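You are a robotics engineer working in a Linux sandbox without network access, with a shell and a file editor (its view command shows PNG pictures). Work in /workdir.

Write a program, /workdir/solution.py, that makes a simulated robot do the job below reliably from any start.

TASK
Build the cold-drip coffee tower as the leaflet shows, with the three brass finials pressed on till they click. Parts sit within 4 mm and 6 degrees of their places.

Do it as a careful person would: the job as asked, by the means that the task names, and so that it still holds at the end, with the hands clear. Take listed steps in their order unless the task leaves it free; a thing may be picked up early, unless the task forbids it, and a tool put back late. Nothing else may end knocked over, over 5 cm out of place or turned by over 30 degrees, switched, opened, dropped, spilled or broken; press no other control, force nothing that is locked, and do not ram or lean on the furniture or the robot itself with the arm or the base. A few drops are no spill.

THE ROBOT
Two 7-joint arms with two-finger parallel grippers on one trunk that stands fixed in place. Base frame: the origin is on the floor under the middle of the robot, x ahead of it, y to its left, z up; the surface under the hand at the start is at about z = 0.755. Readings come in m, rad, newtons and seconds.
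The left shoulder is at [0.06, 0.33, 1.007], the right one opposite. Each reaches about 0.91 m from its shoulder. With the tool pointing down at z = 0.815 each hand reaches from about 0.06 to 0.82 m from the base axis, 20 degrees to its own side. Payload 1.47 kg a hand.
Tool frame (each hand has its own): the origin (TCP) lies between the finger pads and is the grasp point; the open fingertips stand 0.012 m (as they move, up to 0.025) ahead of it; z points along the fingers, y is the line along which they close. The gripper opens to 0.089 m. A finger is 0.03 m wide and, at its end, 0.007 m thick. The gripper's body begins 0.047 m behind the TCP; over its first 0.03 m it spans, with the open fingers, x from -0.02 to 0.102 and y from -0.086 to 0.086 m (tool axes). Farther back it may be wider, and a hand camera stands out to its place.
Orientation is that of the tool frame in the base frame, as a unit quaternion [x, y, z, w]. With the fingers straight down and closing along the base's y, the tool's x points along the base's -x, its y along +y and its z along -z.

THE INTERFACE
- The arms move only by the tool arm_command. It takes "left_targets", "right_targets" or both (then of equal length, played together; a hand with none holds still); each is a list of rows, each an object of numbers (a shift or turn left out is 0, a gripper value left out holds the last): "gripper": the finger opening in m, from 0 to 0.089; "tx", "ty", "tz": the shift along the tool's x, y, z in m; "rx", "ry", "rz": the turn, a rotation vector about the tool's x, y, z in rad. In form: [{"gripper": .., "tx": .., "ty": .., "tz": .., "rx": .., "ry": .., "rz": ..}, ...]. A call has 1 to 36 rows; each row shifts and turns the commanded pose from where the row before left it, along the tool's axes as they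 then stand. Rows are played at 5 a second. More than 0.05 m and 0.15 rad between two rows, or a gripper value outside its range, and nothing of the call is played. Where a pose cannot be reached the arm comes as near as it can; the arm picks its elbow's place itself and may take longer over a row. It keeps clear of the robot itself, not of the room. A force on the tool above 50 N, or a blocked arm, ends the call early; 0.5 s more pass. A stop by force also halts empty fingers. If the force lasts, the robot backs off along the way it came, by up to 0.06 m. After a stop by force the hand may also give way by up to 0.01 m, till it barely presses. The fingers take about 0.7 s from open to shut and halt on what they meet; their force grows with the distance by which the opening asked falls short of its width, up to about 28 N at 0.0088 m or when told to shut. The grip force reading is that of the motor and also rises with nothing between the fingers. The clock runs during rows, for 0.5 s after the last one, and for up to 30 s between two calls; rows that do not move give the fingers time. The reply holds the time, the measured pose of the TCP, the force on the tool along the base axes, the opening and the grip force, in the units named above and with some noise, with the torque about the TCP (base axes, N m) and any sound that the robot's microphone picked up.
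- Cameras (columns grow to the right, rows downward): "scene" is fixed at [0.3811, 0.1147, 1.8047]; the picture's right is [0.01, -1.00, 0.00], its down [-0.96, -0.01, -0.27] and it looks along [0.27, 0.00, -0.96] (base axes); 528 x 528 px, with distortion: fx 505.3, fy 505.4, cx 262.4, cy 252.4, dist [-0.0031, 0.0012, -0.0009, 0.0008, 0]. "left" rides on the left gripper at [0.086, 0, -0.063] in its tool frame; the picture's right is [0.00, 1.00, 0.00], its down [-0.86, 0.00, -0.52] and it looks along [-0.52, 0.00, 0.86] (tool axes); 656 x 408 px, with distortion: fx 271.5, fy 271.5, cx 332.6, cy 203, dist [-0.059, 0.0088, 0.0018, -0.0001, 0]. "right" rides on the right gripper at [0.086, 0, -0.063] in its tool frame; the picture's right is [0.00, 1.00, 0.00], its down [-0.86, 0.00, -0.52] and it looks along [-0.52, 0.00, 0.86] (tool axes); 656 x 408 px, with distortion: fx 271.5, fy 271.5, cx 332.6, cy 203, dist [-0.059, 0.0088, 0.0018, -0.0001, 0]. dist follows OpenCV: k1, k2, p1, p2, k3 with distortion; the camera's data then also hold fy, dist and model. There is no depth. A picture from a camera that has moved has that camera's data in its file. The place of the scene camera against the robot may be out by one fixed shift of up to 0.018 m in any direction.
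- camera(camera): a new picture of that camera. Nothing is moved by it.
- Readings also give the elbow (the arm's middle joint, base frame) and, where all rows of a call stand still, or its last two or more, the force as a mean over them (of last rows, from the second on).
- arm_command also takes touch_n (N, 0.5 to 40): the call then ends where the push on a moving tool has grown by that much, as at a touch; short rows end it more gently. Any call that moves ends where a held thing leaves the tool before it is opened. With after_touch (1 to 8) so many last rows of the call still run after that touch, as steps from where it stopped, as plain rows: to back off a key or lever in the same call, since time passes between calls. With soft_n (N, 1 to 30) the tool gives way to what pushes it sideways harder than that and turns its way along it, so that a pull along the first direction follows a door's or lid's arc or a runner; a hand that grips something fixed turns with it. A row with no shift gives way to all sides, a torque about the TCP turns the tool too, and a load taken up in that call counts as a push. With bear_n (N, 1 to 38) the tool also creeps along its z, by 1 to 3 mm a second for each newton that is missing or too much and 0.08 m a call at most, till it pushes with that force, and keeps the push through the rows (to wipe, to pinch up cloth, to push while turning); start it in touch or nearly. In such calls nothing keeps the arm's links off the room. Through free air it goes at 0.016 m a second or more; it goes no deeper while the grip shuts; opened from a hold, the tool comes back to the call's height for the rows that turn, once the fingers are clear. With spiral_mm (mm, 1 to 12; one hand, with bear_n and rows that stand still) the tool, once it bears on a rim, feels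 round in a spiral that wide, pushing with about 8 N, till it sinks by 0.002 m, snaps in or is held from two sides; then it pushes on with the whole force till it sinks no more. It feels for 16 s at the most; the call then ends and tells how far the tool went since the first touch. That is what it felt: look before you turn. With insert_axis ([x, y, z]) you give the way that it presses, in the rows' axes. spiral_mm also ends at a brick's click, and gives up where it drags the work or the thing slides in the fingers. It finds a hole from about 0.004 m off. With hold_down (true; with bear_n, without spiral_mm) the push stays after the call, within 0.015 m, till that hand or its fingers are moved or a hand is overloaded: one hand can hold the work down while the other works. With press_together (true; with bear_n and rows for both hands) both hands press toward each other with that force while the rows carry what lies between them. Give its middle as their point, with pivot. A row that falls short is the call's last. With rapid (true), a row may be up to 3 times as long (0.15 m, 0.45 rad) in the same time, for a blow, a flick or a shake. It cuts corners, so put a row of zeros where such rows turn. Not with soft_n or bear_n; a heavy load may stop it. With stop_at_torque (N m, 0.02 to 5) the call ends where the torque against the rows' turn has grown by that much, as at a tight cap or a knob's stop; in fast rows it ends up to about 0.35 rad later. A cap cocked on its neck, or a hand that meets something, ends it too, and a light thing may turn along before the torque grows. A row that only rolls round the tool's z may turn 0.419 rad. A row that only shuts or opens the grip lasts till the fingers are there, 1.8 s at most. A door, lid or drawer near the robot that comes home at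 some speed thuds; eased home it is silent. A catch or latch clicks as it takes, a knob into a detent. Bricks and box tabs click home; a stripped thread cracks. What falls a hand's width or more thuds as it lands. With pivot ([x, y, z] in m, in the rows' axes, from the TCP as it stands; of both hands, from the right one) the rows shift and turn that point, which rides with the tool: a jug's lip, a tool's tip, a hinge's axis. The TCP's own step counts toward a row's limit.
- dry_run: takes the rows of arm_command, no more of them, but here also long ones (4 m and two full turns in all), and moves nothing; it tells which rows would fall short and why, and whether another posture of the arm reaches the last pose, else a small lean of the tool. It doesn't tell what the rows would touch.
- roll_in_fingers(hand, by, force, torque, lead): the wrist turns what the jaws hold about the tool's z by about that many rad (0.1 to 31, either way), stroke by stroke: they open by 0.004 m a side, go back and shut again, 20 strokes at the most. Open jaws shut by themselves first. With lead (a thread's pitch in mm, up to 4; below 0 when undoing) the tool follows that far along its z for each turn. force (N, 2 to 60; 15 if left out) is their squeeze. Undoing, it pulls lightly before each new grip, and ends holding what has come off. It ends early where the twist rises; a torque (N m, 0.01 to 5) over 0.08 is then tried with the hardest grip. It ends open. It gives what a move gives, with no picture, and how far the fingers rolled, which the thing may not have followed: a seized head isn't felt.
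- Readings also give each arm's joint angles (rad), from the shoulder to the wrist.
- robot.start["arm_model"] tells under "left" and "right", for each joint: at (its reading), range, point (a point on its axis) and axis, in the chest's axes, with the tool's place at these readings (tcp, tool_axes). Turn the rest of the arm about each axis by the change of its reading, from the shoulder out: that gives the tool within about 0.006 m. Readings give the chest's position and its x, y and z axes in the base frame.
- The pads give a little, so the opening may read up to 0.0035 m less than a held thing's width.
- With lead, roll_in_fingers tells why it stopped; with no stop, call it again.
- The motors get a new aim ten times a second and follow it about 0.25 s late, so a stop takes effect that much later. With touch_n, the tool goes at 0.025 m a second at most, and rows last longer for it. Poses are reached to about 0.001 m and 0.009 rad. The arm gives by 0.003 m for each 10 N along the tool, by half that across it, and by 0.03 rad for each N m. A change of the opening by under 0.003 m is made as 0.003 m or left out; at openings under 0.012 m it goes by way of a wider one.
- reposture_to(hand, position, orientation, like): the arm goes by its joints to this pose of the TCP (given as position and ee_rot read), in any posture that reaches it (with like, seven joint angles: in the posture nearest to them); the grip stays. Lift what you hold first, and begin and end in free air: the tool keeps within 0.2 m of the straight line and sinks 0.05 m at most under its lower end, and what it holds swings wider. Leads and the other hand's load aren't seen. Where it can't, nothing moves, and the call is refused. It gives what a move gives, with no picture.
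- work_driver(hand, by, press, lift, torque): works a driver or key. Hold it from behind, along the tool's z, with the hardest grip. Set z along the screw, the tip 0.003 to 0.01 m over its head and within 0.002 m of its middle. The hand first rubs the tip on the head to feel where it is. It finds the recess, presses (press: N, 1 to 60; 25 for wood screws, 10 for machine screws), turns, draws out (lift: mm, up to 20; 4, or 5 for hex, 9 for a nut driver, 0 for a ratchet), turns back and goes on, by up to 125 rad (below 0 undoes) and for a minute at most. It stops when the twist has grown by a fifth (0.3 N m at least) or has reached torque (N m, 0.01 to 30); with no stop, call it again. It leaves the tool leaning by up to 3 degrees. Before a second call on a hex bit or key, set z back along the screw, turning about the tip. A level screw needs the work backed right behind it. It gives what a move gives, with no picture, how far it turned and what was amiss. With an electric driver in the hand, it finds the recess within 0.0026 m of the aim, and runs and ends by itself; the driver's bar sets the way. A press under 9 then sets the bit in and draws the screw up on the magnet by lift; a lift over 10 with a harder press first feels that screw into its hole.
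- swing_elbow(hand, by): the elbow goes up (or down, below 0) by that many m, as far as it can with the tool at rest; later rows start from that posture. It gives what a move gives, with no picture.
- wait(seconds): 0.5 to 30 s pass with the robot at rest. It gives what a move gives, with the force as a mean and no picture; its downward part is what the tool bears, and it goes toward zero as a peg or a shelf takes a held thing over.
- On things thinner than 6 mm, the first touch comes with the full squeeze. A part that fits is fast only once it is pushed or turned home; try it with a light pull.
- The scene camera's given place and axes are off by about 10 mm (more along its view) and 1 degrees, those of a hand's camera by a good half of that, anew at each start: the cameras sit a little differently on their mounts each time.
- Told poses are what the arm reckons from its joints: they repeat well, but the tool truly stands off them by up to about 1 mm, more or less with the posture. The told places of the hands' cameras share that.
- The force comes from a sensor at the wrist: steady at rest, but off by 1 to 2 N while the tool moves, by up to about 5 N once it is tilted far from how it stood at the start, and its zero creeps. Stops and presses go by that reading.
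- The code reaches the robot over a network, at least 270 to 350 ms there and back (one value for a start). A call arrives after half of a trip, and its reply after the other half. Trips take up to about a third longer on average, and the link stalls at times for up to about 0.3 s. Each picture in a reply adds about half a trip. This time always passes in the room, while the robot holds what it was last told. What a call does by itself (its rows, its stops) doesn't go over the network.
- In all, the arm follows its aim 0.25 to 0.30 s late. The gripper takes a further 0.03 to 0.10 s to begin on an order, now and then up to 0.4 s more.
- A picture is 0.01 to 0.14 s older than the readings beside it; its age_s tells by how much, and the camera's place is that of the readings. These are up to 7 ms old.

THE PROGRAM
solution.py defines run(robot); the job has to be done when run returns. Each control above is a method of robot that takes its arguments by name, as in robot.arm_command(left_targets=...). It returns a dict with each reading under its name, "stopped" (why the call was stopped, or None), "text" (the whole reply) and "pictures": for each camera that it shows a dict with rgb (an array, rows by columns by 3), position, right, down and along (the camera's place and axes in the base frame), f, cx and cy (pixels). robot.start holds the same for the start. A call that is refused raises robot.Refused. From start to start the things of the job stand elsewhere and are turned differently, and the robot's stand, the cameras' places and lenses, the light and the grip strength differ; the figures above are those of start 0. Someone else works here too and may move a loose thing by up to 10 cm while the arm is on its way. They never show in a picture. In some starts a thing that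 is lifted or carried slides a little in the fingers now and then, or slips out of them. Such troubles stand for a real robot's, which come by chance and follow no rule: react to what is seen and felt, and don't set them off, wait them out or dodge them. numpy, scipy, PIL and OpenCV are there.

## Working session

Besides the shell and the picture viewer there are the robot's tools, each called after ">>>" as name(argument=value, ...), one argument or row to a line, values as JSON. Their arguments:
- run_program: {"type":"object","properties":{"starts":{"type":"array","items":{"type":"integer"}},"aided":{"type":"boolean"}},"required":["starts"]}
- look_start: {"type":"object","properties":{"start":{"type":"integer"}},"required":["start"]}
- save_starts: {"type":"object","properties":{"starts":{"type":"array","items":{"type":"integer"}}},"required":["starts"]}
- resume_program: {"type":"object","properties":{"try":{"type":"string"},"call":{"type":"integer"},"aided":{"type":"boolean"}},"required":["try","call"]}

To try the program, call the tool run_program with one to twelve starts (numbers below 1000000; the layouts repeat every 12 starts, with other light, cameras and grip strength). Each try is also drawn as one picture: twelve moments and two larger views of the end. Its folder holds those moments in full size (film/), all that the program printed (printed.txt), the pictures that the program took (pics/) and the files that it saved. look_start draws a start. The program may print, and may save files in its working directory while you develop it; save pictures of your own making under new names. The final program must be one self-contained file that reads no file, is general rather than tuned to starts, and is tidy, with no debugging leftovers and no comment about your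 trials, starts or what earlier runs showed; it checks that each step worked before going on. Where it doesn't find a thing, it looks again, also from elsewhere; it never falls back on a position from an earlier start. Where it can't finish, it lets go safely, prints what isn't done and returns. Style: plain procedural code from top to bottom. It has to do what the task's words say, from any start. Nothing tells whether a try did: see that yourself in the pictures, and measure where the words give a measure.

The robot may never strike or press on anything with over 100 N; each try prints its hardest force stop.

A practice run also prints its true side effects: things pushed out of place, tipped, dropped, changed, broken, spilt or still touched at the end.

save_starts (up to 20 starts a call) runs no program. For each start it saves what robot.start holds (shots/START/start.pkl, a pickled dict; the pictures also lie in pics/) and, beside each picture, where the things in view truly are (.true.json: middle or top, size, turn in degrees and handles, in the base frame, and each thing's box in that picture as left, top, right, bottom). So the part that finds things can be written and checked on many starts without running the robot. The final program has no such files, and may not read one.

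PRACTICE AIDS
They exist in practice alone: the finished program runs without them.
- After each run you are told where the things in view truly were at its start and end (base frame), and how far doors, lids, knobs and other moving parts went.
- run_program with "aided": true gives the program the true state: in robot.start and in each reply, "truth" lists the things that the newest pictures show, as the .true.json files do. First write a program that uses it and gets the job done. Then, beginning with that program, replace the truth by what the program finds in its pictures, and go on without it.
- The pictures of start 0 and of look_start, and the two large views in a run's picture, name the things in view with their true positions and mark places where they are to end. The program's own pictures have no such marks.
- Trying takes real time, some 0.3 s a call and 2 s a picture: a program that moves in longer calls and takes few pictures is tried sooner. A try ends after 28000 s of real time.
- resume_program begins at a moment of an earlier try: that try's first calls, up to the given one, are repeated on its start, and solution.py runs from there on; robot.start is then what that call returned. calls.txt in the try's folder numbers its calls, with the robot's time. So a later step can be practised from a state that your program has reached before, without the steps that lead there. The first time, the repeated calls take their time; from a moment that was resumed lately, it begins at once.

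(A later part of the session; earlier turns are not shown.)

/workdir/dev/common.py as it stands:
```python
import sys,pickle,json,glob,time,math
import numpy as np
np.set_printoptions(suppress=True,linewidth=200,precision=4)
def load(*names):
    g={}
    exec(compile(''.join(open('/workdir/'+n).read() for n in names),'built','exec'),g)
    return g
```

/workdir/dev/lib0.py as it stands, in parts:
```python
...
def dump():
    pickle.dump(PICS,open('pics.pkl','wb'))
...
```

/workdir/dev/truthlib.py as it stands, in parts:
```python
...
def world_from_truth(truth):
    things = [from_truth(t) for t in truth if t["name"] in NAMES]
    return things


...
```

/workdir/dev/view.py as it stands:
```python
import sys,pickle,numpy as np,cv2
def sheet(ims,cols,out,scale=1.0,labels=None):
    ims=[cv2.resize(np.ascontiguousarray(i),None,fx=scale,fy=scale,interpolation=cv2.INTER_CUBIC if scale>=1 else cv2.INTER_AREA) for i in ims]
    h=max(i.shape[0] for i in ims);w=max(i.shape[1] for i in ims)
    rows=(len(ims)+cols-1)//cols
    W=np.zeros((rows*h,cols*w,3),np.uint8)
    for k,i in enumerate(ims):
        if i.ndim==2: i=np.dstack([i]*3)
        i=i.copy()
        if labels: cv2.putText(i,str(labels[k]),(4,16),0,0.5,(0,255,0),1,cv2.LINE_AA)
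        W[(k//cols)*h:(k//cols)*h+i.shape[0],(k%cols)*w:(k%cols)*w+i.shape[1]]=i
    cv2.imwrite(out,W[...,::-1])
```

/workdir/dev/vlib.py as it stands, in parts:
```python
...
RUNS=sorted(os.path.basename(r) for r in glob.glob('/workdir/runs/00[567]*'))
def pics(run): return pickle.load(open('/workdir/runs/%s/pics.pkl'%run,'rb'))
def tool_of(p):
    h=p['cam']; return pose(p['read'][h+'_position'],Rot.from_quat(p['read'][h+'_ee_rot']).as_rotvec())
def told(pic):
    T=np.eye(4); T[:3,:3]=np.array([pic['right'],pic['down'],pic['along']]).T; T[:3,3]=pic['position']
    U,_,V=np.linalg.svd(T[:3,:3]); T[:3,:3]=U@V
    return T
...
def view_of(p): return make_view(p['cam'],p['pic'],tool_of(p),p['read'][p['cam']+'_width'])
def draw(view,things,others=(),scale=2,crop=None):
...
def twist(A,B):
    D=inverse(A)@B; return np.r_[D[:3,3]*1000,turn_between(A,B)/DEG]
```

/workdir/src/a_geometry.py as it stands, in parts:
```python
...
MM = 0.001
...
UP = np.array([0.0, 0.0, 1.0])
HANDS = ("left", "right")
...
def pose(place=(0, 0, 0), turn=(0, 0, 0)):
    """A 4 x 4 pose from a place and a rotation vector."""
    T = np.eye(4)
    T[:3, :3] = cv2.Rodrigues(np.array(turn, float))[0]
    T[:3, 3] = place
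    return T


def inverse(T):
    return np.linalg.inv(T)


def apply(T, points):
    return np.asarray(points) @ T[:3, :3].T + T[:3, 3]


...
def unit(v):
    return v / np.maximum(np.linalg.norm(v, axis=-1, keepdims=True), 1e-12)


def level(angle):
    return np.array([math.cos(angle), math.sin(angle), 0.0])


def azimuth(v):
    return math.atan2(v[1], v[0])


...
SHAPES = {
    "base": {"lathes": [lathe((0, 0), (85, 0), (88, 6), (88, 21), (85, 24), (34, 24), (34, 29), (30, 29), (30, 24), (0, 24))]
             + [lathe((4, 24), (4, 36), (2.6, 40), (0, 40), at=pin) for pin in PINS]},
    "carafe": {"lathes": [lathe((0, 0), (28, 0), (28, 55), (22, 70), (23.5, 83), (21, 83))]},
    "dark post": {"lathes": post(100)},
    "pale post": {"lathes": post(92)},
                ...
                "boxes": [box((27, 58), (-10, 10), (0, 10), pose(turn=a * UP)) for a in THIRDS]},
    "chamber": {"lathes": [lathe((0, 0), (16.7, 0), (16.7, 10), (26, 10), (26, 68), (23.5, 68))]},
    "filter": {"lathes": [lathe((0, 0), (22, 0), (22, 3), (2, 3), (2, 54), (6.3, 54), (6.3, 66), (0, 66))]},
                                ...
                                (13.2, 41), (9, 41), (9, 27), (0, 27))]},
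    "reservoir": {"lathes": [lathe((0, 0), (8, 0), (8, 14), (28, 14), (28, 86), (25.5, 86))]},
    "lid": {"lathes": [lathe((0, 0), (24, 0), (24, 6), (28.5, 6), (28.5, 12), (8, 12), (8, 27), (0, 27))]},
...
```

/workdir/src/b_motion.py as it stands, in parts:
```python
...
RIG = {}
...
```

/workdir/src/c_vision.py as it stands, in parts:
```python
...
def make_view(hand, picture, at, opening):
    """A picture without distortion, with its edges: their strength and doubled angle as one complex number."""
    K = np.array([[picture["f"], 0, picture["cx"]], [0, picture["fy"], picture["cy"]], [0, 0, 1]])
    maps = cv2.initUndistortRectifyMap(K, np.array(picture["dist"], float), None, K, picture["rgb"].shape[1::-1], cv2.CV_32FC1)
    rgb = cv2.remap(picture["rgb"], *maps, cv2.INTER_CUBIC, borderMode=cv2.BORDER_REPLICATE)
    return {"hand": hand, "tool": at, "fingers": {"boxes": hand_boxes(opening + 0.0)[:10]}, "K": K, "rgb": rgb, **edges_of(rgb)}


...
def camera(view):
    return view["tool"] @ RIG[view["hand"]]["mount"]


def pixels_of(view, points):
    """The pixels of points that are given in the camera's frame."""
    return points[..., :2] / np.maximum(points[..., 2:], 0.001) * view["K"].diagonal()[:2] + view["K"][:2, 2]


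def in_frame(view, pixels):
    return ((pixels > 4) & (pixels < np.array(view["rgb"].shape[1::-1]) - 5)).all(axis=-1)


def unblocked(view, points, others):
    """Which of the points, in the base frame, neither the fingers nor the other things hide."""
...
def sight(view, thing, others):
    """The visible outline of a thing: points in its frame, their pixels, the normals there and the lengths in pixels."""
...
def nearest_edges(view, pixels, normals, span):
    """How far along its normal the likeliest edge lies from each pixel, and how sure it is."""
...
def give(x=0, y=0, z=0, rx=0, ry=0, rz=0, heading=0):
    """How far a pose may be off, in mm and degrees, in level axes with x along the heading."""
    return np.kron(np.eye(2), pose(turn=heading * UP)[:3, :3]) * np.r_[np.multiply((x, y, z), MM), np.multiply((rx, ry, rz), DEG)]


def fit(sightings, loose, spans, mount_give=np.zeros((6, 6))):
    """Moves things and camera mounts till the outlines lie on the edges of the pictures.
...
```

View /workdir/v/a.png

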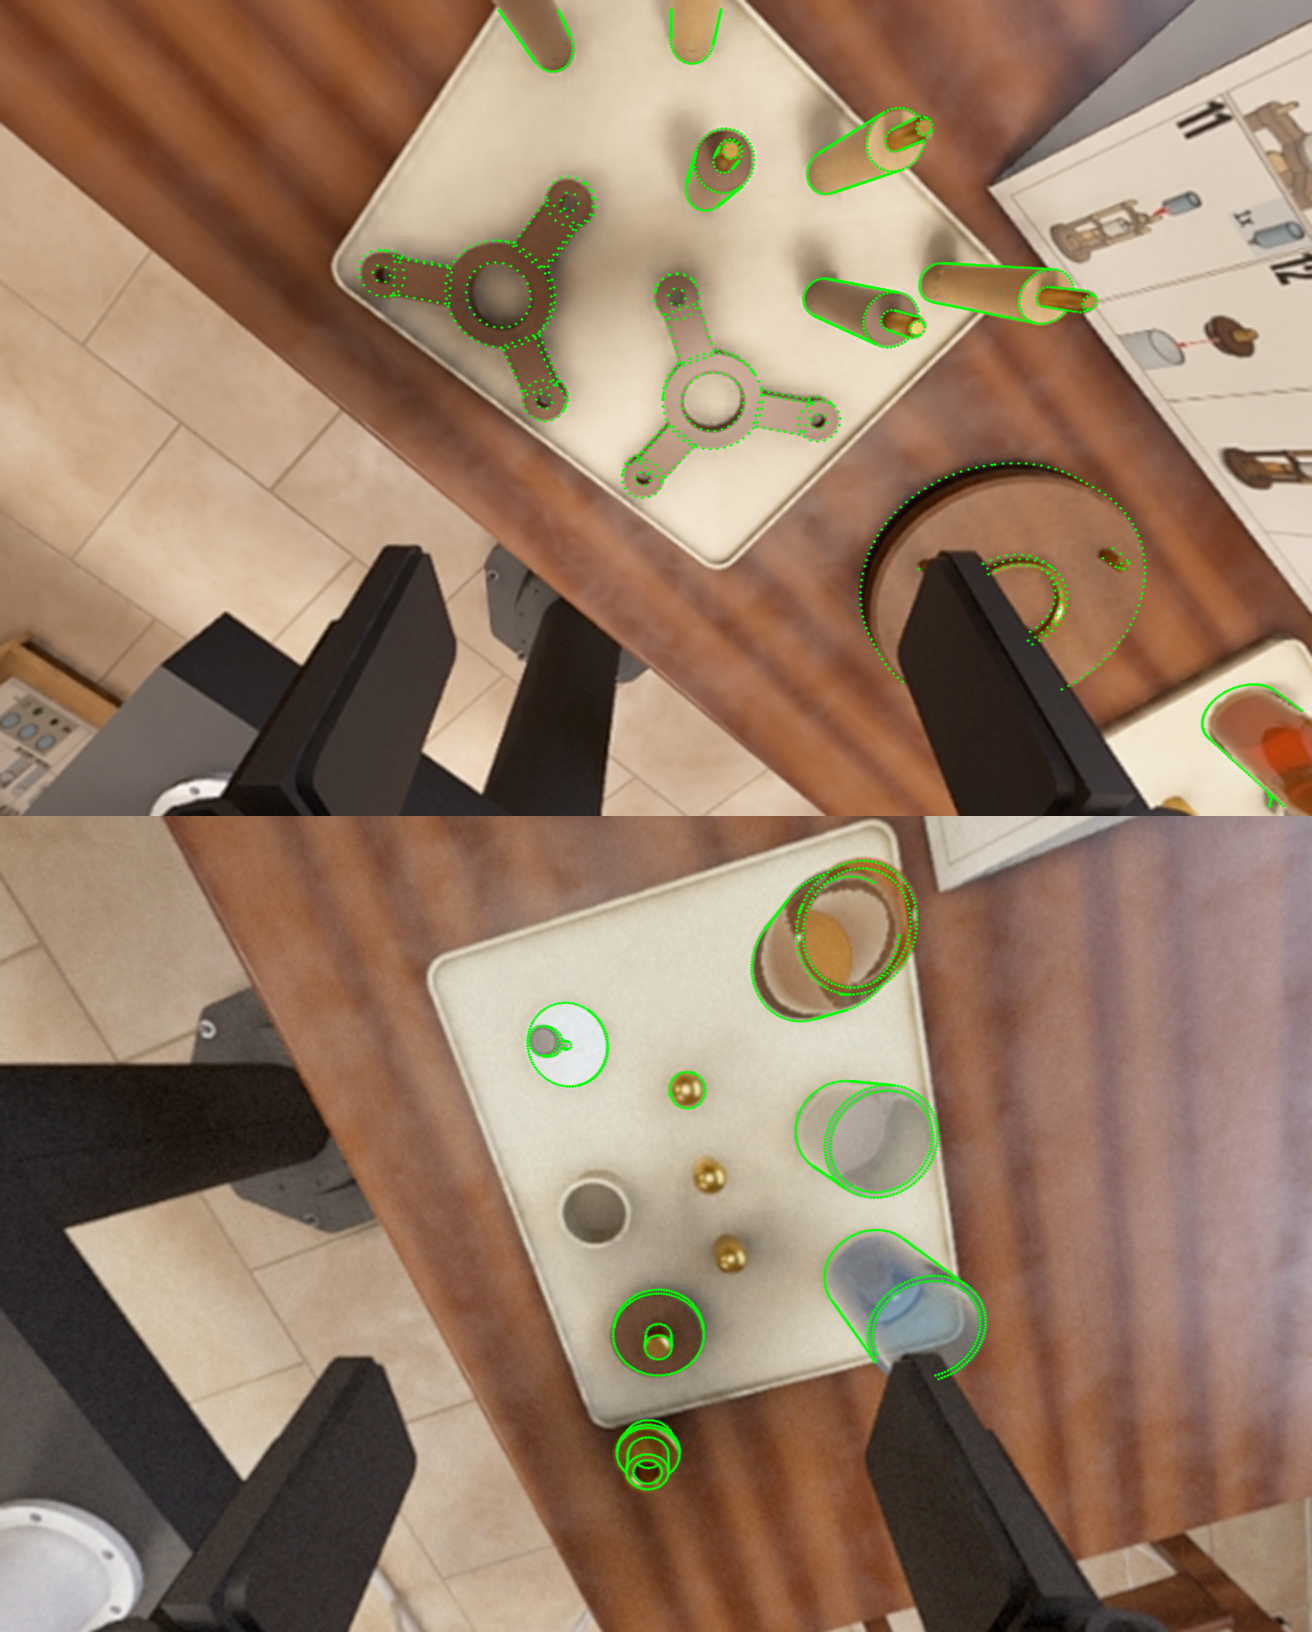

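```bash
cd /workdir && python - <<'E'
import sys; sys.path.insert(0,'dev')
from vlib import *
for n in range(0,12,3):
    s=pickle.load(open(f'shots/{n}/start.pkl','rb'))
    for h in HANDS:
        T=pose(s[h+'_position'],Rot.from_quat(s[h+'_ee_rot']).as_rotvec())
        print((inverse(T)@told(s['pictures'][h]))[:3].ravel(), s['pictures'][h]['right'])
P=pics('007_start6')
N=pose((0.086,0,-0.063)); N[:3,:3]=[[0,-.8556,-.5177],[1,0,0],[0,-.5177,.8556]]
for p in P[:40]:
    if p['cam']!='scene': print(p['tag'],twist(tool_of(p),told(p['pic'])@inverse(N)).round(2),p['pic']['age_s'])
E
```

```text
[-0.0002 -0.8559 -0.5172  0.0861  1.     -0.0011  0.0013  0.0004 -0.0017 -0.5172  0.8559 -0.0638] [0.0003 1.     0.0017]
[-0.0005 -0.8556 -0.5176  0.0868  1.     -0.0007  0.0002 -0.0008 -0.0005 -0.5176  0.8556 -0.0637] [0.0005 1.     0.0005]
[-0.0004 -0.8549 -0.5188  0.086   1.     -0.0005  0.     -0.0004 -0.0003 -0.5188  0.8549 -0.0637] [0.0004 1.     0.0003]
[-0.0013 -0.8553 -0.5182  0.0861  1.     -0.0018  0.0005  0.0008 -0.0013 -0.5182  0.8553 -0.0638] [-0.0007  1.     -0.0007]
[-0.0017 -0.8557 -0.5174  0.0867  1.     -0.002   0.0001 -0.0002 -0.0011 -0.5174  0.8557 -0.0639] [0.0017 1.     0.0011]
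[-0.0017 -0.8557 -0.5175  0.0853  1.     -0.0017 -0.0003 -0.0002 -0.0006 -0.5175  0.8557 -0.0636] [0.0017 1.     0.0006]
[-0.0005 -0.8564 -0.5163  0.0861  1.     -0.     -0.0009 -0.      0.0007 -0.5163  0.8564 -0.0637] [0.0025 1.     0.0013]
[-0.0022 -0.8564 -0.5164  0.0859  1.     -0.0014 -0.0019 -0.0006  0.0009 -0.5164  0.8564 -0.0633] [0.0022 1.     0.0011]
park [ 0.13 -0.25 -0.92 -0.09  0.01  0.12] 0.03
park [ 1.36 -0.07 -0.03 -0.01  0.    0.11] 0.03
survey0 [-0.01 -0.56 -0.64 -0.06  0.05  0.07] 0.022
survey1 [ 0.02  0.35 -1.06 -0.03 -0.    0.12] 0.03
survey2 [ 0.11  0.27 -0.84 -0.01  0.09  0.09] 0.045
survey0 [ 1.06 -0.61 -0.58  0.02  0.09  0.04] 0.022
survey1 [ 0.43  0.53 -0.1   0.04  0.09  0.12] 0.05
survey2 [ 0.94  0.64 -0.17  0.    0.14  0.12] 0.045
1 above [ 0.54  0.81 -0.48 -0.07  0.12  0.07] 0.041
1 down [ 0.71  0.57 -0.64 -0.06  0.11  0.09] 0.048
1 lifted [ 0.68  0.78 -0.56 -0.07  0.1   0.11] 0.05
1 hover [ 1.09  0.81 -0.28  0.02  0.09  0.19] 0.044
1 touch [ 0.98  0.81 -0.29  0.07  0.12  0.17] 0.025
1 after [ 1.06  0.5  -0.28 -0.03  0.07  0.16] 0.036
2 above [ 0.02 -0.4  -0.88  0.08  0.13  0.07] 0.027
2 down [-0.12 -0.24 -1.24  0.07  0.11  0.1 ] 0.038
2 lifted [-0.14  0.2  -0.74  0.07  0.1   0.07] 0.029
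2 hover [-0.19 -0.05 -0.9  -0.01  0.03  0.09] 0.024
2 touch [ 0.04  0.03 -0.68 -0.05  0.    0.06] 0.041
2 after [-0.28 -0.07 -0.73 -0.04  0.02  0.07] 0.049
3 above [ 0.22 -0.46 -0.98 -0.02  0.15  0.18] 0.031
3 down [ 0.05 -0.28 -0.94  0.    0.13  0.16] 0.029
3 lifted [-0.06 -0.39 -0.87 -0.01  0.12  0.17] 0.036
3 hover [ 0.04  0.07 -0.78  0.03  0.03  0.09] 0.028
3 touch [ 0.08  0.2  -1.14  0.09  0.01  0.2 ] 0.035
3 after [-0.13 -0.07 -0.89  0.09  0.01  0.2 ] 0.023
4 above [ 0.05 -0.43 -0.9  -0.04  0.06  0.06] 0.028
4 down [-0.16 -0.09 -0.93 -0.05  0.06  0.08] 0.049
4 lifted [-0.16 -0.51 -0.84  0.06  0.08  0.09] 0.051
4 hover [-0.11 -0.14 -0.93 -0.01  0.09  0.15] 0.026
4 touch [-0.15 -0.3  -0.87  0.1   0.07  0.17] 0.03
4 after [ 0.17 -0.18 -0.69  0.09  0.07  0.17] 0.048
5 above [ 0.82  0.06 -0.19 -0.06 -0.06  0.13] 0.026
5 down [ 1.01  0.34 -0.88 -0.06 -0.07  0.11] 0.024
5 lifted [ 0.73  0.19 -0.82 -0.13 -0.01  0.11] 0.022
5 hover [ 0.58  0.21 -0.82 -0.02 -0.03  0.14] 0.027
5 touch [ 0.34  0.62 -1.07  0.06  0.03  0.16] 0.045
5 after [ 0.32  0.13 -0.73 -0.   -0.04  0.14] 0.053
6 above [ 0.84 -0.98 -0.52 -0.04  0.09  0.19] 0.041
```

```bash
cd /workdir && cat >> dev/vlib.py <<'E'
NOM=pose((0.086,0,-0.063)); NOM[:3,:3]=[[0,-.8556,-.5177],[1,0,0],[0,-.5177,.8556]]
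NOM[:3,:3]=Rot.from_matrix(NOM[:3,:3]).as_matrix()
def scene_at(p, W0=None):
    "true things in this picture, upright only"
    return [t for t in world_from_truth(p['truth']) if t['tilt']<=1]
E
cat > dev/v2.py <<'E'
from vlib import *
for run in sys.argv[1:]:
  P=pics(run)
  sel=[p for p in P if p['cam']!='scene' and (p['tag'][:4] in('park','surv') or p['tag'].split()[-1] in ('above',))]
  V=[view_of(p) for p in sel]; Ws=[scene_at(p) for p in sel]
  for mode in 'ab':
    for h in HANDS: RIG[h]={'mount':NOM.copy()}
    for v,p in zip(V,sel): v['tool']=tool_of(p) if mode=='a' else told(p['pic'])@inverse(NOM)
    fit([(v,t,W) for v,W in zip(V[:8],Ws) for t in W],[],[12,10,8,6,5,4],give(6,6,6,.5,.5,.5))
    fit([(v,t,W) for v,W in zip(V,Ws) for t in W],[],[4,3,2,2],give(6,6,6,.5,.5,.5))
    M={h:RIG[h]['mount'].copy() for h in HANDS}; D=[]
    for v,W in zip(V,Ws):
        h=v['hand']
        fit([(v,t,W) for t in W],[],[3,2,2],give(2,2,2,.0,.0,.0))
        D.append(camera(v)[:3,:3]@twist(M[h],RIG[h]['mount'])[:3]); RIG[h]['mount']=M[h].copy()
    D=np.array(D)
    print(run,mode,[twist(NOM,M[h]).round(2) for h in HANDS],'rms',np.sqrt((D**2).mean(0)).round(2),'max',np.abs(D).max(0).round(2))
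E
python dev/v2.py 007_start6 007_start7 007_start8 007_start9
```

```text
007_start6 a [array([-3.2 , -2.69,  3.56, -0.07,  0.02, -0.51]), array([ 5.14, -0.34,  4.57, -0.2 ,  0.24,  0.09])] rms [0.29 0.36 0.83] max [0.7  0.97 2.85]
007_start6 b [array([-2.69, -2.92,  4.31, -0.07, -0.03, -0.62]), array([ 4.82,  0.06,  4.81, -0.29,  0.26, -0.06])] rms [0.31 0.37 0.95] max [0.79 0.96 3.67]
007_start7 a [array([ 8.53, -3.36, -0.61, -0.29, -0.51,  0.08]), array([-0.62,  0.7 , -2.73,  0.22, -0.81,  0.03])] rms [0.34 0.5  0.61] max [1.13 1.79 1.91]
007_start7 b [array([ 9.2 , -3.8 , -0.45, -0.39, -0.53,  0.02]), array([-0.59,  1.21, -1.94,  0.14, -0.77, -0.02])] rms [0.44 0.53 0.49] max [1.03 1.58 1.26]
007_start8 a [array([-9.75,  2.89, -1.96, -0.19,  0.59,  0.02]), array([-7.17,  2.66,  2.21,  0.1 ,  0.17,  0.25])] rms [0.42 0.32 0.58] max [0.96 0.83 2.03]
007_start8 b [array([-9.95,  3.16, -1.24, -0.28,  0.55, -0.05]), array([-6.83,  1.56,  2.73, -0.15,  0.21,  0.29])] rms [0.32 0.34 0.63] max [0.8  0.76 2.64]
007_start9 a [array([-0.92, -3.02,  7.29, -0.09, -0.17,  0.19]), array([-5.36, -0.91, -7.24, -0.22,  0.12,  0.06])] rms [0.34 0.36 0.55] max [1.18 0.77 2.07]
007_start9 b [array([-0.8 , -2.89,  7.71, -0.06, -0.17,  0.08]), array([-5.64, -0.56, -6.63, -0.18,  0.05, -0.04])] rms [0.39 0.42 0.49] max [1.47 1.1  1.66]
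```

```bash
cd /workdir && cat > dev/cal.py <<'E'
from vlib import *
out={}
for run in RUNS:
    P=pics(run)
    sel=[p for p in P if p['cam']!='scene' and (p['tag'][:4] in('park','surv') or p['tag'].split()[-1] in ('above',))]
    V=[view_of(p) for p in sel]; Ws=[scene_at(p) for p in sel]
    for h in HANDS: RIG[h]={'mount':NOM.copy()}
    fit([(v,t,W) for v,W in zip(V[:8],Ws) for t in W],[],[16,14,12,10,8,6,5,4],give(6,6,6,.5,.5,.5))
    fit([(v,t,W) for v,W in zip(V,Ws) for t in W],[],[4,3,2,2],give(6,6,6,.5,.5,.5))
    out[run]={h:RIG[h]['mount'].copy() for h in HANDS}
    print(run,[twist(NOM,out[run][h]).round(2) for h in HANDS],flush=True)
pickle.dump(out,open('/workdir/dev/mounts.pkl','wb'))
E
python dev/cal.py
cat > dev/hough.py <<'E'
from vlib import *
M=pickle.load(open('dev/mounts.pkl','rb'))
kinds=sys.argv[1].split(',')
acc={}
for run in RUNS[1::2]:
    P=pics(run)
    for h in HANDS: RIG[h]={'mount':M[run][h]}
    for p in P:
        if p['cam']=='scene' or not(p['tag'][:4] in('park','surv') or p['tag'].split()[-1] in ('above','down','after')): continue
        W=scene_at(p); v=None
        for t in W:
            k=t['kind']
            if k not in kinds: continue
            S=SHAPES[k]; eye=(tool_of(p)@M[run][p['cam']])
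            if np.linalg.norm(eye[:3,3]-t['pose'][:3,3])>0.33: continue
            v=v or view_of(p)
            if len(sight(v,t,W)[0])<60: continue
            fit([(v,t,W)],[(t,give(.5,.5,.2))],[3,2])
            R=min(S['radius'],0.095 if k=='base' else .034)+.004
            rs=np.arange(0,R,.00025); zs=np.arange(S['height']+.005,-.005,-.00025)
            A,B=acc.setdefault(k,[np.zeros((len(zs),len(rs))),np.zeros((len(zs),len(rs)))])
            T=inverse(eye)@t['pose']; e=inverse(T)[:3,3]
            for a in azimuth(e)+np.arange(8)*math.pi/4:
                o=level(a)
                pts=rs[None,:,None]*o+zs[:,None,None]*UP
                px=pixels_of(v,apply(T,pts)); px2=pixels_of(v,apply(T,pts+np.cross(UP,o)*1e-4))
                n=unit(px2-px); d=-(n[...,0]+1j*n[...,1])**2
                E=cv2.remap(v['edges'],px.astype(np.float32),None,cv2.INTER_LINEAR)
                s=np.sqrt(np.maximum(E[...,0]*d.real+E[...,1]*d.imag,0)); s=s/(s+12)
                sub=pts[::8,::8]; sh=sub.shape[:2]; sub=sub.reshape(-1,3)
                ok=unblocked(v,apply(t['pose'],sub),[u for u in W if u is not t]).reshape(sh)
                ok=cv2.resize(ok.astype(np.float32),s.shape[::-1])*in_frame(v,px)
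                ok*= (1/np.linalg.norm(e-S['middle']))**2
                A+=s*ok; B+=ok
ims=[]
for k,(A,B) in acc.items():
    I=A/np.maximum(B,1); I=I-0.7*cv2.GaussianBlur(I,(0,0),6); I=np.clip((I-np.percentile(I,2))/(np.percentile(I,99.9)-np.percentile(I,2)),0,1)
    sc=2
    im=cv2.resize(np.dstack([I*255]*3).astype(np.uint8),None,fx=sc,fy=sc,interpolation=cv2.INTER_CUBIC)
    H=SHAPES[k]['height']+.005
    f=lambda r,z:(int(round((r/.00025+.5)*sc)),int(round(((H-z)/.00025+.5)*sc)))
    for r in range(0,100,5):
        for z in range(0,130,5): cv2.circle(im,f(r*MM,z*MM),1,(0,150,255),-1)
    for z in range(0,130,10): cv2.putText(im,str(z),f(0,z*MM),0,.4,(0,255,255),1)
    pr=SHAPES[k]['lathes'][0][1]
    for a,b in zip(pr,pr[1:]): cv2.line(im,f(*a),f(*b),(255,0,0),1)
    ims.append(im)
sheet(ims,int(sys.argv[2]),'v/a.png',1,list(acc))
E
time python dev/hough.py carafe,chamber,reservoir,filter 4
```

```text
005_start2 [array([-3.83, -0.8 , -4.74, -0.53,  0.66, -0.7 ]), array([ 0.95,  3.38,  2.81, -0.04,  0.29, -0.38])]
006_start0 [array([-0.02, -2.54, -2.12, -0.26,  0.2 ,  0.26]), array([-8.1 , -0.29,  2.45, -0.48,  1.05, -0.46])]
006_start1 [array([-3.7 , -2.87,  0.22,  0.12,  0.92,  0.11]), array([-5.06,  6.59, -0.7 ,  0.19, -0.17, -0.06])]
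006_start4 [array([ 6.68, -6.87,  3.56, -0.42, -0.08, -0.03]), array([-1.65, -2.82, -9.25, -0.62, -0.1 ,  0.35])]
006_start5 [array([  2.72,   3.71, -13.95,  -0.02,  -0.11,   0.08]), array([-8.34,  0.64,  9.46, -0.58,  0.06,  0.21])]
007_start10 [array([  3.73,  -4.48, -11.91,   0.11,   0.32,  -0.05]), array([-3.16, -1.43,  2.46,  0.13, -0.07, -0.02])]
007_start11 [array([ 0.69, -5.42,  9.35, -0.33,  0.4 , -0.04]), array([-3.36, -2.46,  4.68,  0.17, -0.21, -0.03])]
007_start14 [array([-5.03, -3.72, -6.  , -0.16,  0.52, -0.16]), array([-1.75, -2.35,  9.5 ,  0.23, -0.48,  0.32])]
007_start15 [array([-4.47, -0.96,  1.75,  0.21, -0.21,  0.33]), array([-4.04,  3.46,  2.12,  0.1 ,  0.13, -0.41])]
007_start16 [array([-0.84, -1.76, -4.85,  0.33,  0.04,  0.11]), array([-7.4 , -1.62,  8.51,  0.57,  0.9 , -0.02])]
007_start22 [array([-4.21, -2.47, -1.47,  0.85, -0.01,  0.33]), array([  0.75,   5.76, -11.2 ,   0.09,  -0.05,   0.01])]
007_start25 [array([-0.24,  2.99,  3.89, -0.23, -0.03,  0.11]), array([ 3.56,  1.64,  8.77, -0.13,  0.33, -0.34])]
007_start3 [array([-0.14,  5.97, -9.27,  0.11,  0.62, -0.75]), array([ -1.07, -10.74,   3.42,  -0.38,  -0.13,   0.44])]
007_start6 [array([-3.1 , -2.7 ,  3.63, -0.07, -0.  , -0.51]), array([ 3.2 , -0.62,  6.2 , -0.25,  0.72,  0.11])]
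007_start7 [array([ 7.87, -1.74, -4.44,  0.22,  0.13,  0.08]), array([-0.31,  0.84, -2.83,  0.24, -0.86,  0.02])]
007_start8 [array([-9.92,  2.89, -2.02, -0.2 ,  0.62,  0.03]), array([-7.92,  3.62,  3.26,  0.25,  0.19,  0.27])]
007_start9 [array([-0.73, -3.12,  7.52, -0.1 , -0.21,  0.18]), array([-5.31, -0.85, -7.41, -0.21,  0.11,  0.05])]
real	0m41.065s
user	0m40.660s
sys	0m0.958s
```

View /workdir/v/a.png

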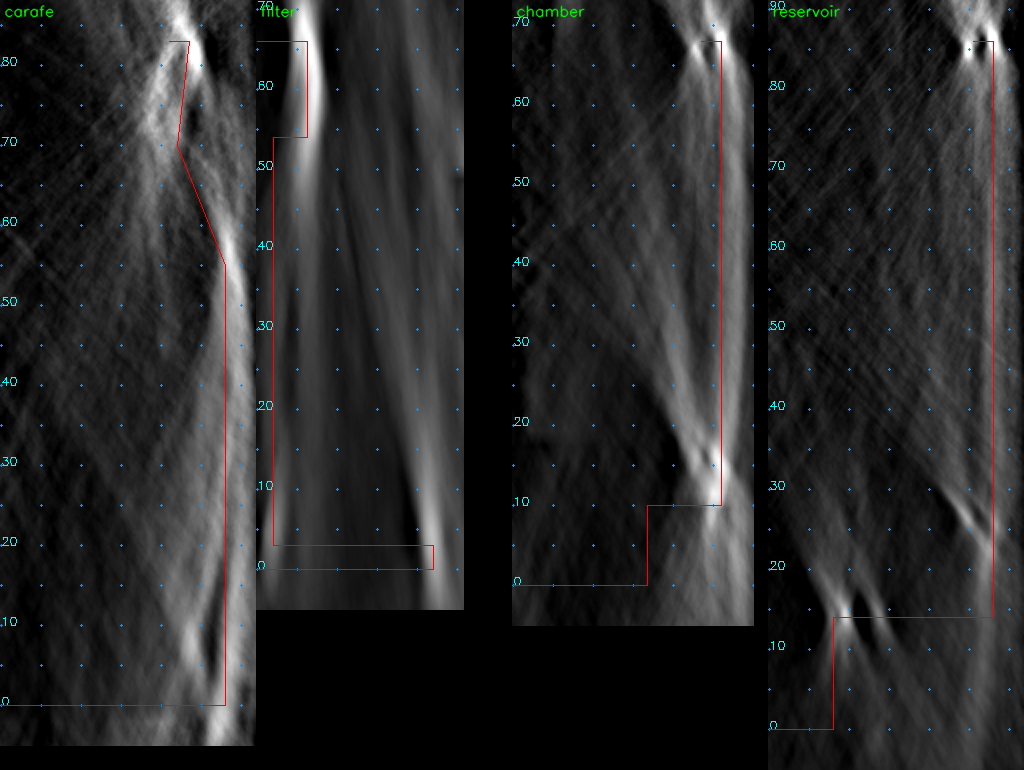

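```bash
cd /workdir && python - <<'E'
s=open('/workdir/src/a_geometry.py').read()
s=s.replace('(16.7, 0), (16.7, 10), (26, 10), (26, 68), (23.5, 68))','(16.7, 0), (16.7, 12), (25, 12), (26, 15), (26, 68), (23, 68))')
s=s.replace('(8, 0), (8, 14), (28, 14), (28, 86), (25.5, 86))','(8, 0), (8, 14), (13, 14), (28, 23), (28, 86), (25, 86))')
s=s.replace('(0, 0), (28, 0), (28, 55), (22, 70), (23.5, 83), (21, 83))','(0, 0), (27, 0), (28, 4), (28, 58), (22.5, 72), (23.5, 83), (21, 83))')
open('/workdir/src/a_geometry.py','w').write(s)
E
cat > dev/fing.py <<'E'
from vlib import *
M=pickle.load(open('dev/mounts.pkl','rb'))
L=np.array([[(15.5,51,-3),(15.5,51,11)],[(15.5,50.3,12),(15.5,46.5,12)],[(11,44.5,11.5),(-11,44.5,11.5)],[(-15,44.5,7),(-15,44.5,-25)]],float)
NN=[10,4,10,20]
def wires(L):
    pts=[];tan=[]
    for s in (1,-1):
        for (a,b),n in zip(L*(1,s,1)*MM,NN):
            pts+=list(np.linspace(a,b,n)); tan+=[(b-a)/n]*n
    return np.array(pts),np.array(tan)
D=[]
for run in RUNS[1:]:
    P=pics(run)
    sel=[p for p in P if p['cam']!='scene' and (p['tag'][:4] in('park','surv'))]
    F=[]
    for h in HANDS:
        q=[p for p in sel if p['cam']==h]
        v=make_view(h,dict(q[0]['pic'],rgb=np.max([p['pic']['rgb'] for p in q],axis=0)),np.eye(4),0.089); del v['echoes']; F.append(v)
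    V=[view_of(p) for p in sel]
    for v in V: del v['echoes']
    D.append((run,F,V,[scene_at(p) for p in sel]))
for it in range(4):
    res=[]
    th={'pose':np.eye(4),'wires':wires(L)}
    for run,F,V,Ws in D:
        for h in HANDS: RIG[h]={'mount':M[run][h]}
        S=[(v,t,W) for v,W in zip(V,Ws) for t in W]
        fit([(f,th,()) for f in F]*3+S,[],[10,8,6,5,4,3,3] if it==0 else [3,2,2],give(6,6,6,.5,.5,.5))
        for h in HANDS: M[run][h]=RIG[h]['mount']
        for f in F:
            pts,px,n,l=sight(f,th,())
            m,s=nearest_edges(f,px,n,4)
            full=np.full(2*sum(NN),np.nan); idx=[np.abs(th['wires'][0]-p).sum(1).argmin() for p in pts]; full[idx]=m
            full=full.reshape(2,-1); full[1]*=-1; res.append(full)
        if it==3: print(run,[twist(NOM,M[run][h]).round(2) for h in HANDS])
    res=np.array(res); r=np.nanmedian(res,axis=(0,1)); print(it,r.round(1),'\n sd',np.nanstd(res,axis=(0,1)).round(1),'\n asym',(np.nanmedian(res[:,0],0)-np.nanmedian(res[:,1],0)).round(1))
    # adjust
    RIG['right']['mount']=NOM; f=D[0][1][1]; k=0
    for j,(n,ax) in enumerate(zip(NN,(1,2,2,0))):
        a,b=np.polyfit(np.linspace(0,1,n),np.nan_to_num(r[k:k+n]),1); k+=n
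        if j==1: b+=a/2; a=0
        for e,val in ((0,b),(1,a+b)):
            p=L[j,e]*MM; d=np.zeros(3); d[ax]=MM; t=(L[j,1]-L[j,0])*1e-5
            u=lambda x: pixels_of(f,apply(inverse(NOM),x))
            nrm=unit(u(p+t)-u(p))[::-1]*(1,-1)
            L[j,e,ax]+=val/(nrm@(u(p+d)-u(p)))*1.0
    print(L.round(2).tolist(),flush=True)
pickle.dump(M,open('dev/mounts.pkl','wb'))
for h in HANDS: RIG[h]={'mount':M[D[3][0]][h]}
sheet([draw(f,[th],scale=2.5)[600:] for f in D[3][1]],1,'v/a.png')
E
time python dev/fing.py 2>&1 | grep -v Warn
```

```text
0 [-1.  -1.  -0.9 -1.  -0.9 -0.9 -0.9 -0.8 -0.6  0.4  2.7  2.4  1.8  2.8  1.1  1.   1.   1.   1.   1.   1.   1.   1.   1.   0.   0.1  0.   0.   0.1  0.   0.   0.   0.  -0.  -0.  -0.  -0.  -0.  -0.
  0.  -0.1 -0.2 -0.2  0.5] 
 sd [0.9 0.7 1.  0.7 0.8 0.7 0.9 0.8 1.1 2.3 2.7 2.8 2.5 2.8 1.1 1.1 1.1 0.9 1.  1.  1.1 0.9 0.8 1.  0.9 0.8 0.8 1.  0.8 0.9 0.9 0.9 0.9 0.9 1.  0.8 0.8 0.9 0.7 0.7 0.7 0.8 0.9 1.3] 
 asym [-0.1 -0.3 -0.2 -0.1 -0.1 -0.1 -0.1 -0.1 -0.1 -0.9 -1.2 -1.2 -1.  -1.2 -0.1 -0.2 -0.   0.1  0.  -0.1 -0.2  0.1  0.  -0.   0.1  0.1  0.1  0.1  0.2  0.1  0.1  0.   0.1  0.2  0.2  0.2  0.1  0.2  0.1
  0.3  0.2  0.   0.1 -0.2]
[[[15.5, 51.46, -3.0], [15.5, 51.14, 11.0]], [[15.5, 50.3, 10.71], [15.5, 46.5, 10.51]], [[11.0, 44.5, 10.81], [-11.0, 44.5, 10.78]], [[-14.98, 44.5, 7.0], [-15.0, 44.5, -25.0]]]
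1 [ 0.  -0.  -0.1 -0.2 -0.3 -0.3 -0.5 -0.5 -0.1  0.3  1.9  1.8  1.6  1.7  0.1  0.1  0.1  0.2  0.2  0.1  0.1  0.1  0.1  0.1  0.1  0.1  0.1  0.   0.1  0.1  0.   0.1  0.   0.   0.   0.  -0.   0.   0.
  0.   0.  -0.  -0.1  0.5] 
 sd [0.7 0.6 0.6 0.6 0.7 0.7 0.8 0.7 1.1 2.  0.9 0.9 1.4 1.1 1.1 0.9 0.8 0.9 0.8 1.  1.1 0.9 0.9 0.8 0.9 0.8 0.8 0.9 0.8 0.8 0.9 1.  0.9 1.  0.9 0.8 0.8 0.8 0.9 0.9 0.7 0.8 1.  1. ] 
 asym [-0.  -0.1 -0.1 -0.  -0.  -0.   0.   0.1  0.1 -0.1  0.1  0.1  0.1  0.1 -0.2 -0.1 -0.   0.  -0.  -0.1 -0.1 -0.   0.1  0.  -0.   0.1  0.   0.   0.  -0.  -0.   0.   0.   0.1 -0.   0.1  0.1  0.   0.1
  0.1  0.   0.1 -0.1 -0.2]
[[[15.5, 51.52, -3.0], [15.5, 51.24, 11.0]], [[15.5, 50.3, 9.81], [15.5, 46.5, 9.52]], [[11.0, 44.5, 10.72], [-11.0, 44.5, 10.68]], [[-14.92, 44.5, 7.0], [-14.95, 44.5, -25.0]]]
2 [ 0.1  0.  -0.1 -0.1 -0.2 -0.3 -0.4 -0.4  0.   0.1  0.2  0.  -0.1 -0.1  0.1  0.1  0.1  0.1  0.1  0.1  0.1  0.1  0.1  0.1  0.1  0.1  0.1  0.1  0.1  0.1  0.   0.1  0.   0.   0.   0.   0.   0.   0.
  0.   0.  -0.  -0.1  0.5] 
 sd [0.6 0.6 0.8 0.8 0.6 0.7 0.7 0.9 0.7 1.8 0.7 0.7 0.7 0.8 0.8 0.9 0.9 0.9 0.9 0.8 0.9 0.8 1.  0.9 0.8 0.8 0.8 0.8 0.8 0.8 0.9 1.  0.9 1.  0.7 0.8 0.8 0.8 0.9 0.9 0.7 0.8 1.  1. ] 
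 asym [-0.  -0.1 -0.   0.  -0.   0.1  0.1  0.   0.1  0.1  0.1  0.1  0.2  0.  -0.1 -0.1 -0.1  0.1  0.   0.   0.1  0.1  0.   0.  -0.   0.   0.  -0.   0.  -0.  -0.   0.   0.   0.1 -0.   0.1  0.1  0.   0.1
  0.1  0.   0.1 -0.1 -0.1]
[[[15.5, 51.54, -3.0], [15.5, 51.33, 11.0]], [[15.5, 50.3, 9.82], [15.5, 46.5, 9.52]], [[11.0, 44.5, 10.64], [-11.0, 44.5, 10.6]], [[-14.86, 44.5, 7.0], [-14.89, 44.5, -25.0]]]
006_start0 [array([ 0.2 , -1.78, -1.39, -0.13,  0.13,  0.24]), array([-8.18,  1.22,  3.23, -0.17,  1.1 , -0.45])]
006_start1 [array([-3.95, -2.06,  0.5 ,  0.28,  0.93,  0.16]), array([-5.11,  7.38, -0.22,  0.35, -0.16, -0.02])]
006_start4 [array([ 6.56, -6.5 ,  3.46, -0.36, -0.07, -0.03]), array([-2.19, -2.16, -9.32, -0.5 , -0.02,  0.33])]
006_start5 [array([  2.68,   4.02, -14.11,   0.03,  -0.09,   0.09]), array([-8.78,  1.22,  9.43, -0.49,  0.15,  0.21])]
007_start10 [array([  2.14,  -4.1 , -13.8 ,   0.12,   0.64,   0.01]), array([-2.27, -1.77,  2.88,  0.11, -0.23, -0.09])]
007_start11 [array([ 0.57, -4.82,  9.71, -0.24,  0.39, -0.04]), array([-3.79, -1.51,  4.73,  0.35, -0.13, -0.07])]
007_start14 [array([-4.31, -3.06, -5.93, -0.02,  0.43, -0.19]), array([-1.72, -1.66,  9.7 ,  0.39, -0.52,  0.29])]
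007_start15 [array([-5.05, -1.  ,  1.64,  0.19, -0.14,  0.33]), array([-4.45,  3.61,  2.83,  0.12,  0.22, -0.38])]
007_start16 [array([-0.18, -1.38, -4.52,  0.41, -0.09,  0.09]), array([-7.22, -4.91, 11.31,  0.22,  0.63, -0.21])]
007_start22 [array([-4.  , -1.52, -1.17,  0.99, -0.05,  0.28]), array([  1.71,   7.39, -11.09,   0.44,  -0.14,  -0.1 ])]
007_start25 [array([-0.44,  2.89,  3.96, -0.25,  0.  ,  0.1 ]), array([ 3.04,  2.5 ,  9.33,  0.07,  0.42, -0.37])]
007_start3 [array([-0.14,  7.07, -9.67,  0.33,  0.61, -0.72]), array([ -1.66, -10.25,   3.25,  -0.31,  -0.02,   0.49])]
007_start6 [array([-2.54, -1.68,  3.94,  0.1 , -0.07, -0.55]), array([ 3.52,  0.03,  6.2 , -0.12,  0.69,  0.05])]
007_start7 [array([ 7.81, -0.91, -4.25,  0.38,  0.13,  0.1 ]), array([-0.63,  1.1 , -2.75,  0.28, -0.82, -0.  ])]
007_start8 [array([-10.03,   2.65,  -2.69,  -0.23,   0.67,   0.04]), array([-8.68,  3.81,  2.94,  0.26,  0.29,  0.32])]
007_start9 [array([-1.58, -2.68,  6.95, -0.05, -0.09,  0.2 ]), array([-5.5 , -0.11, -7.32, -0.11,  0.14,  0.09])]
3 [ 0.  -0.  -0.1 -0.1 -0.2 -0.2 -0.3 -0.3  0.1  0.2  0.3  0.1 -0.1 -0.1  0.1  0.1  0.1  0.1  0.1  0.   0.1  0.1  0.1  0.1  0.1  0.1  0.1  0.1  0.1  0.1  0.1  0.1  0.1  0.   0.   0.   0.   0.   0.
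  0.   0.  -0.  -0.   0.5] 
 sd [0.6 0.5 0.7 0.7 0.7 0.7 0.7 0.9 0.6 1.8 0.8 0.7 0.6 0.9 0.8 0.8 0.8 0.8 0.8 0.8 0.8 0.8 0.8 0.8 0.8 0.9 0.8 0.7 0.8 0.8 0.9 1.  0.8 0.9 0.6 0.8 0.8 0.8 0.8 0.9 0.7 0.8 1.  1. ] 
 asym [-0.  -0.1 -0.   0.  -0.   0.   0.   0.1  0.1  0.1  0.1  0.1  0.1  0.1 -0.  -0.  -0.   0.1 -0.   0.1  0.1  0.1  0.   0.  -0.   0.   0.  -0.   0.  -0.  -0.   0.   0.   0.   0.   0.   0.   0.   0.1
  0.1 -0.   0.1 -0.1 -0.1]
[[[15.5, 51.58, -3.0], [15.5, 51.36, 11.0]], [[15.5, 50.3, 9.8], [15.5, 46.5, 9.51]], [[11.0, 44.5, 10.58], [-11.0, 44.5, 10.54]], [[-14.81, 44.5, 7.0], [-14.83, 44.5, -25.0]]]
real	0m47.707s
user	0m46.105s
sys	0m1.166s
```

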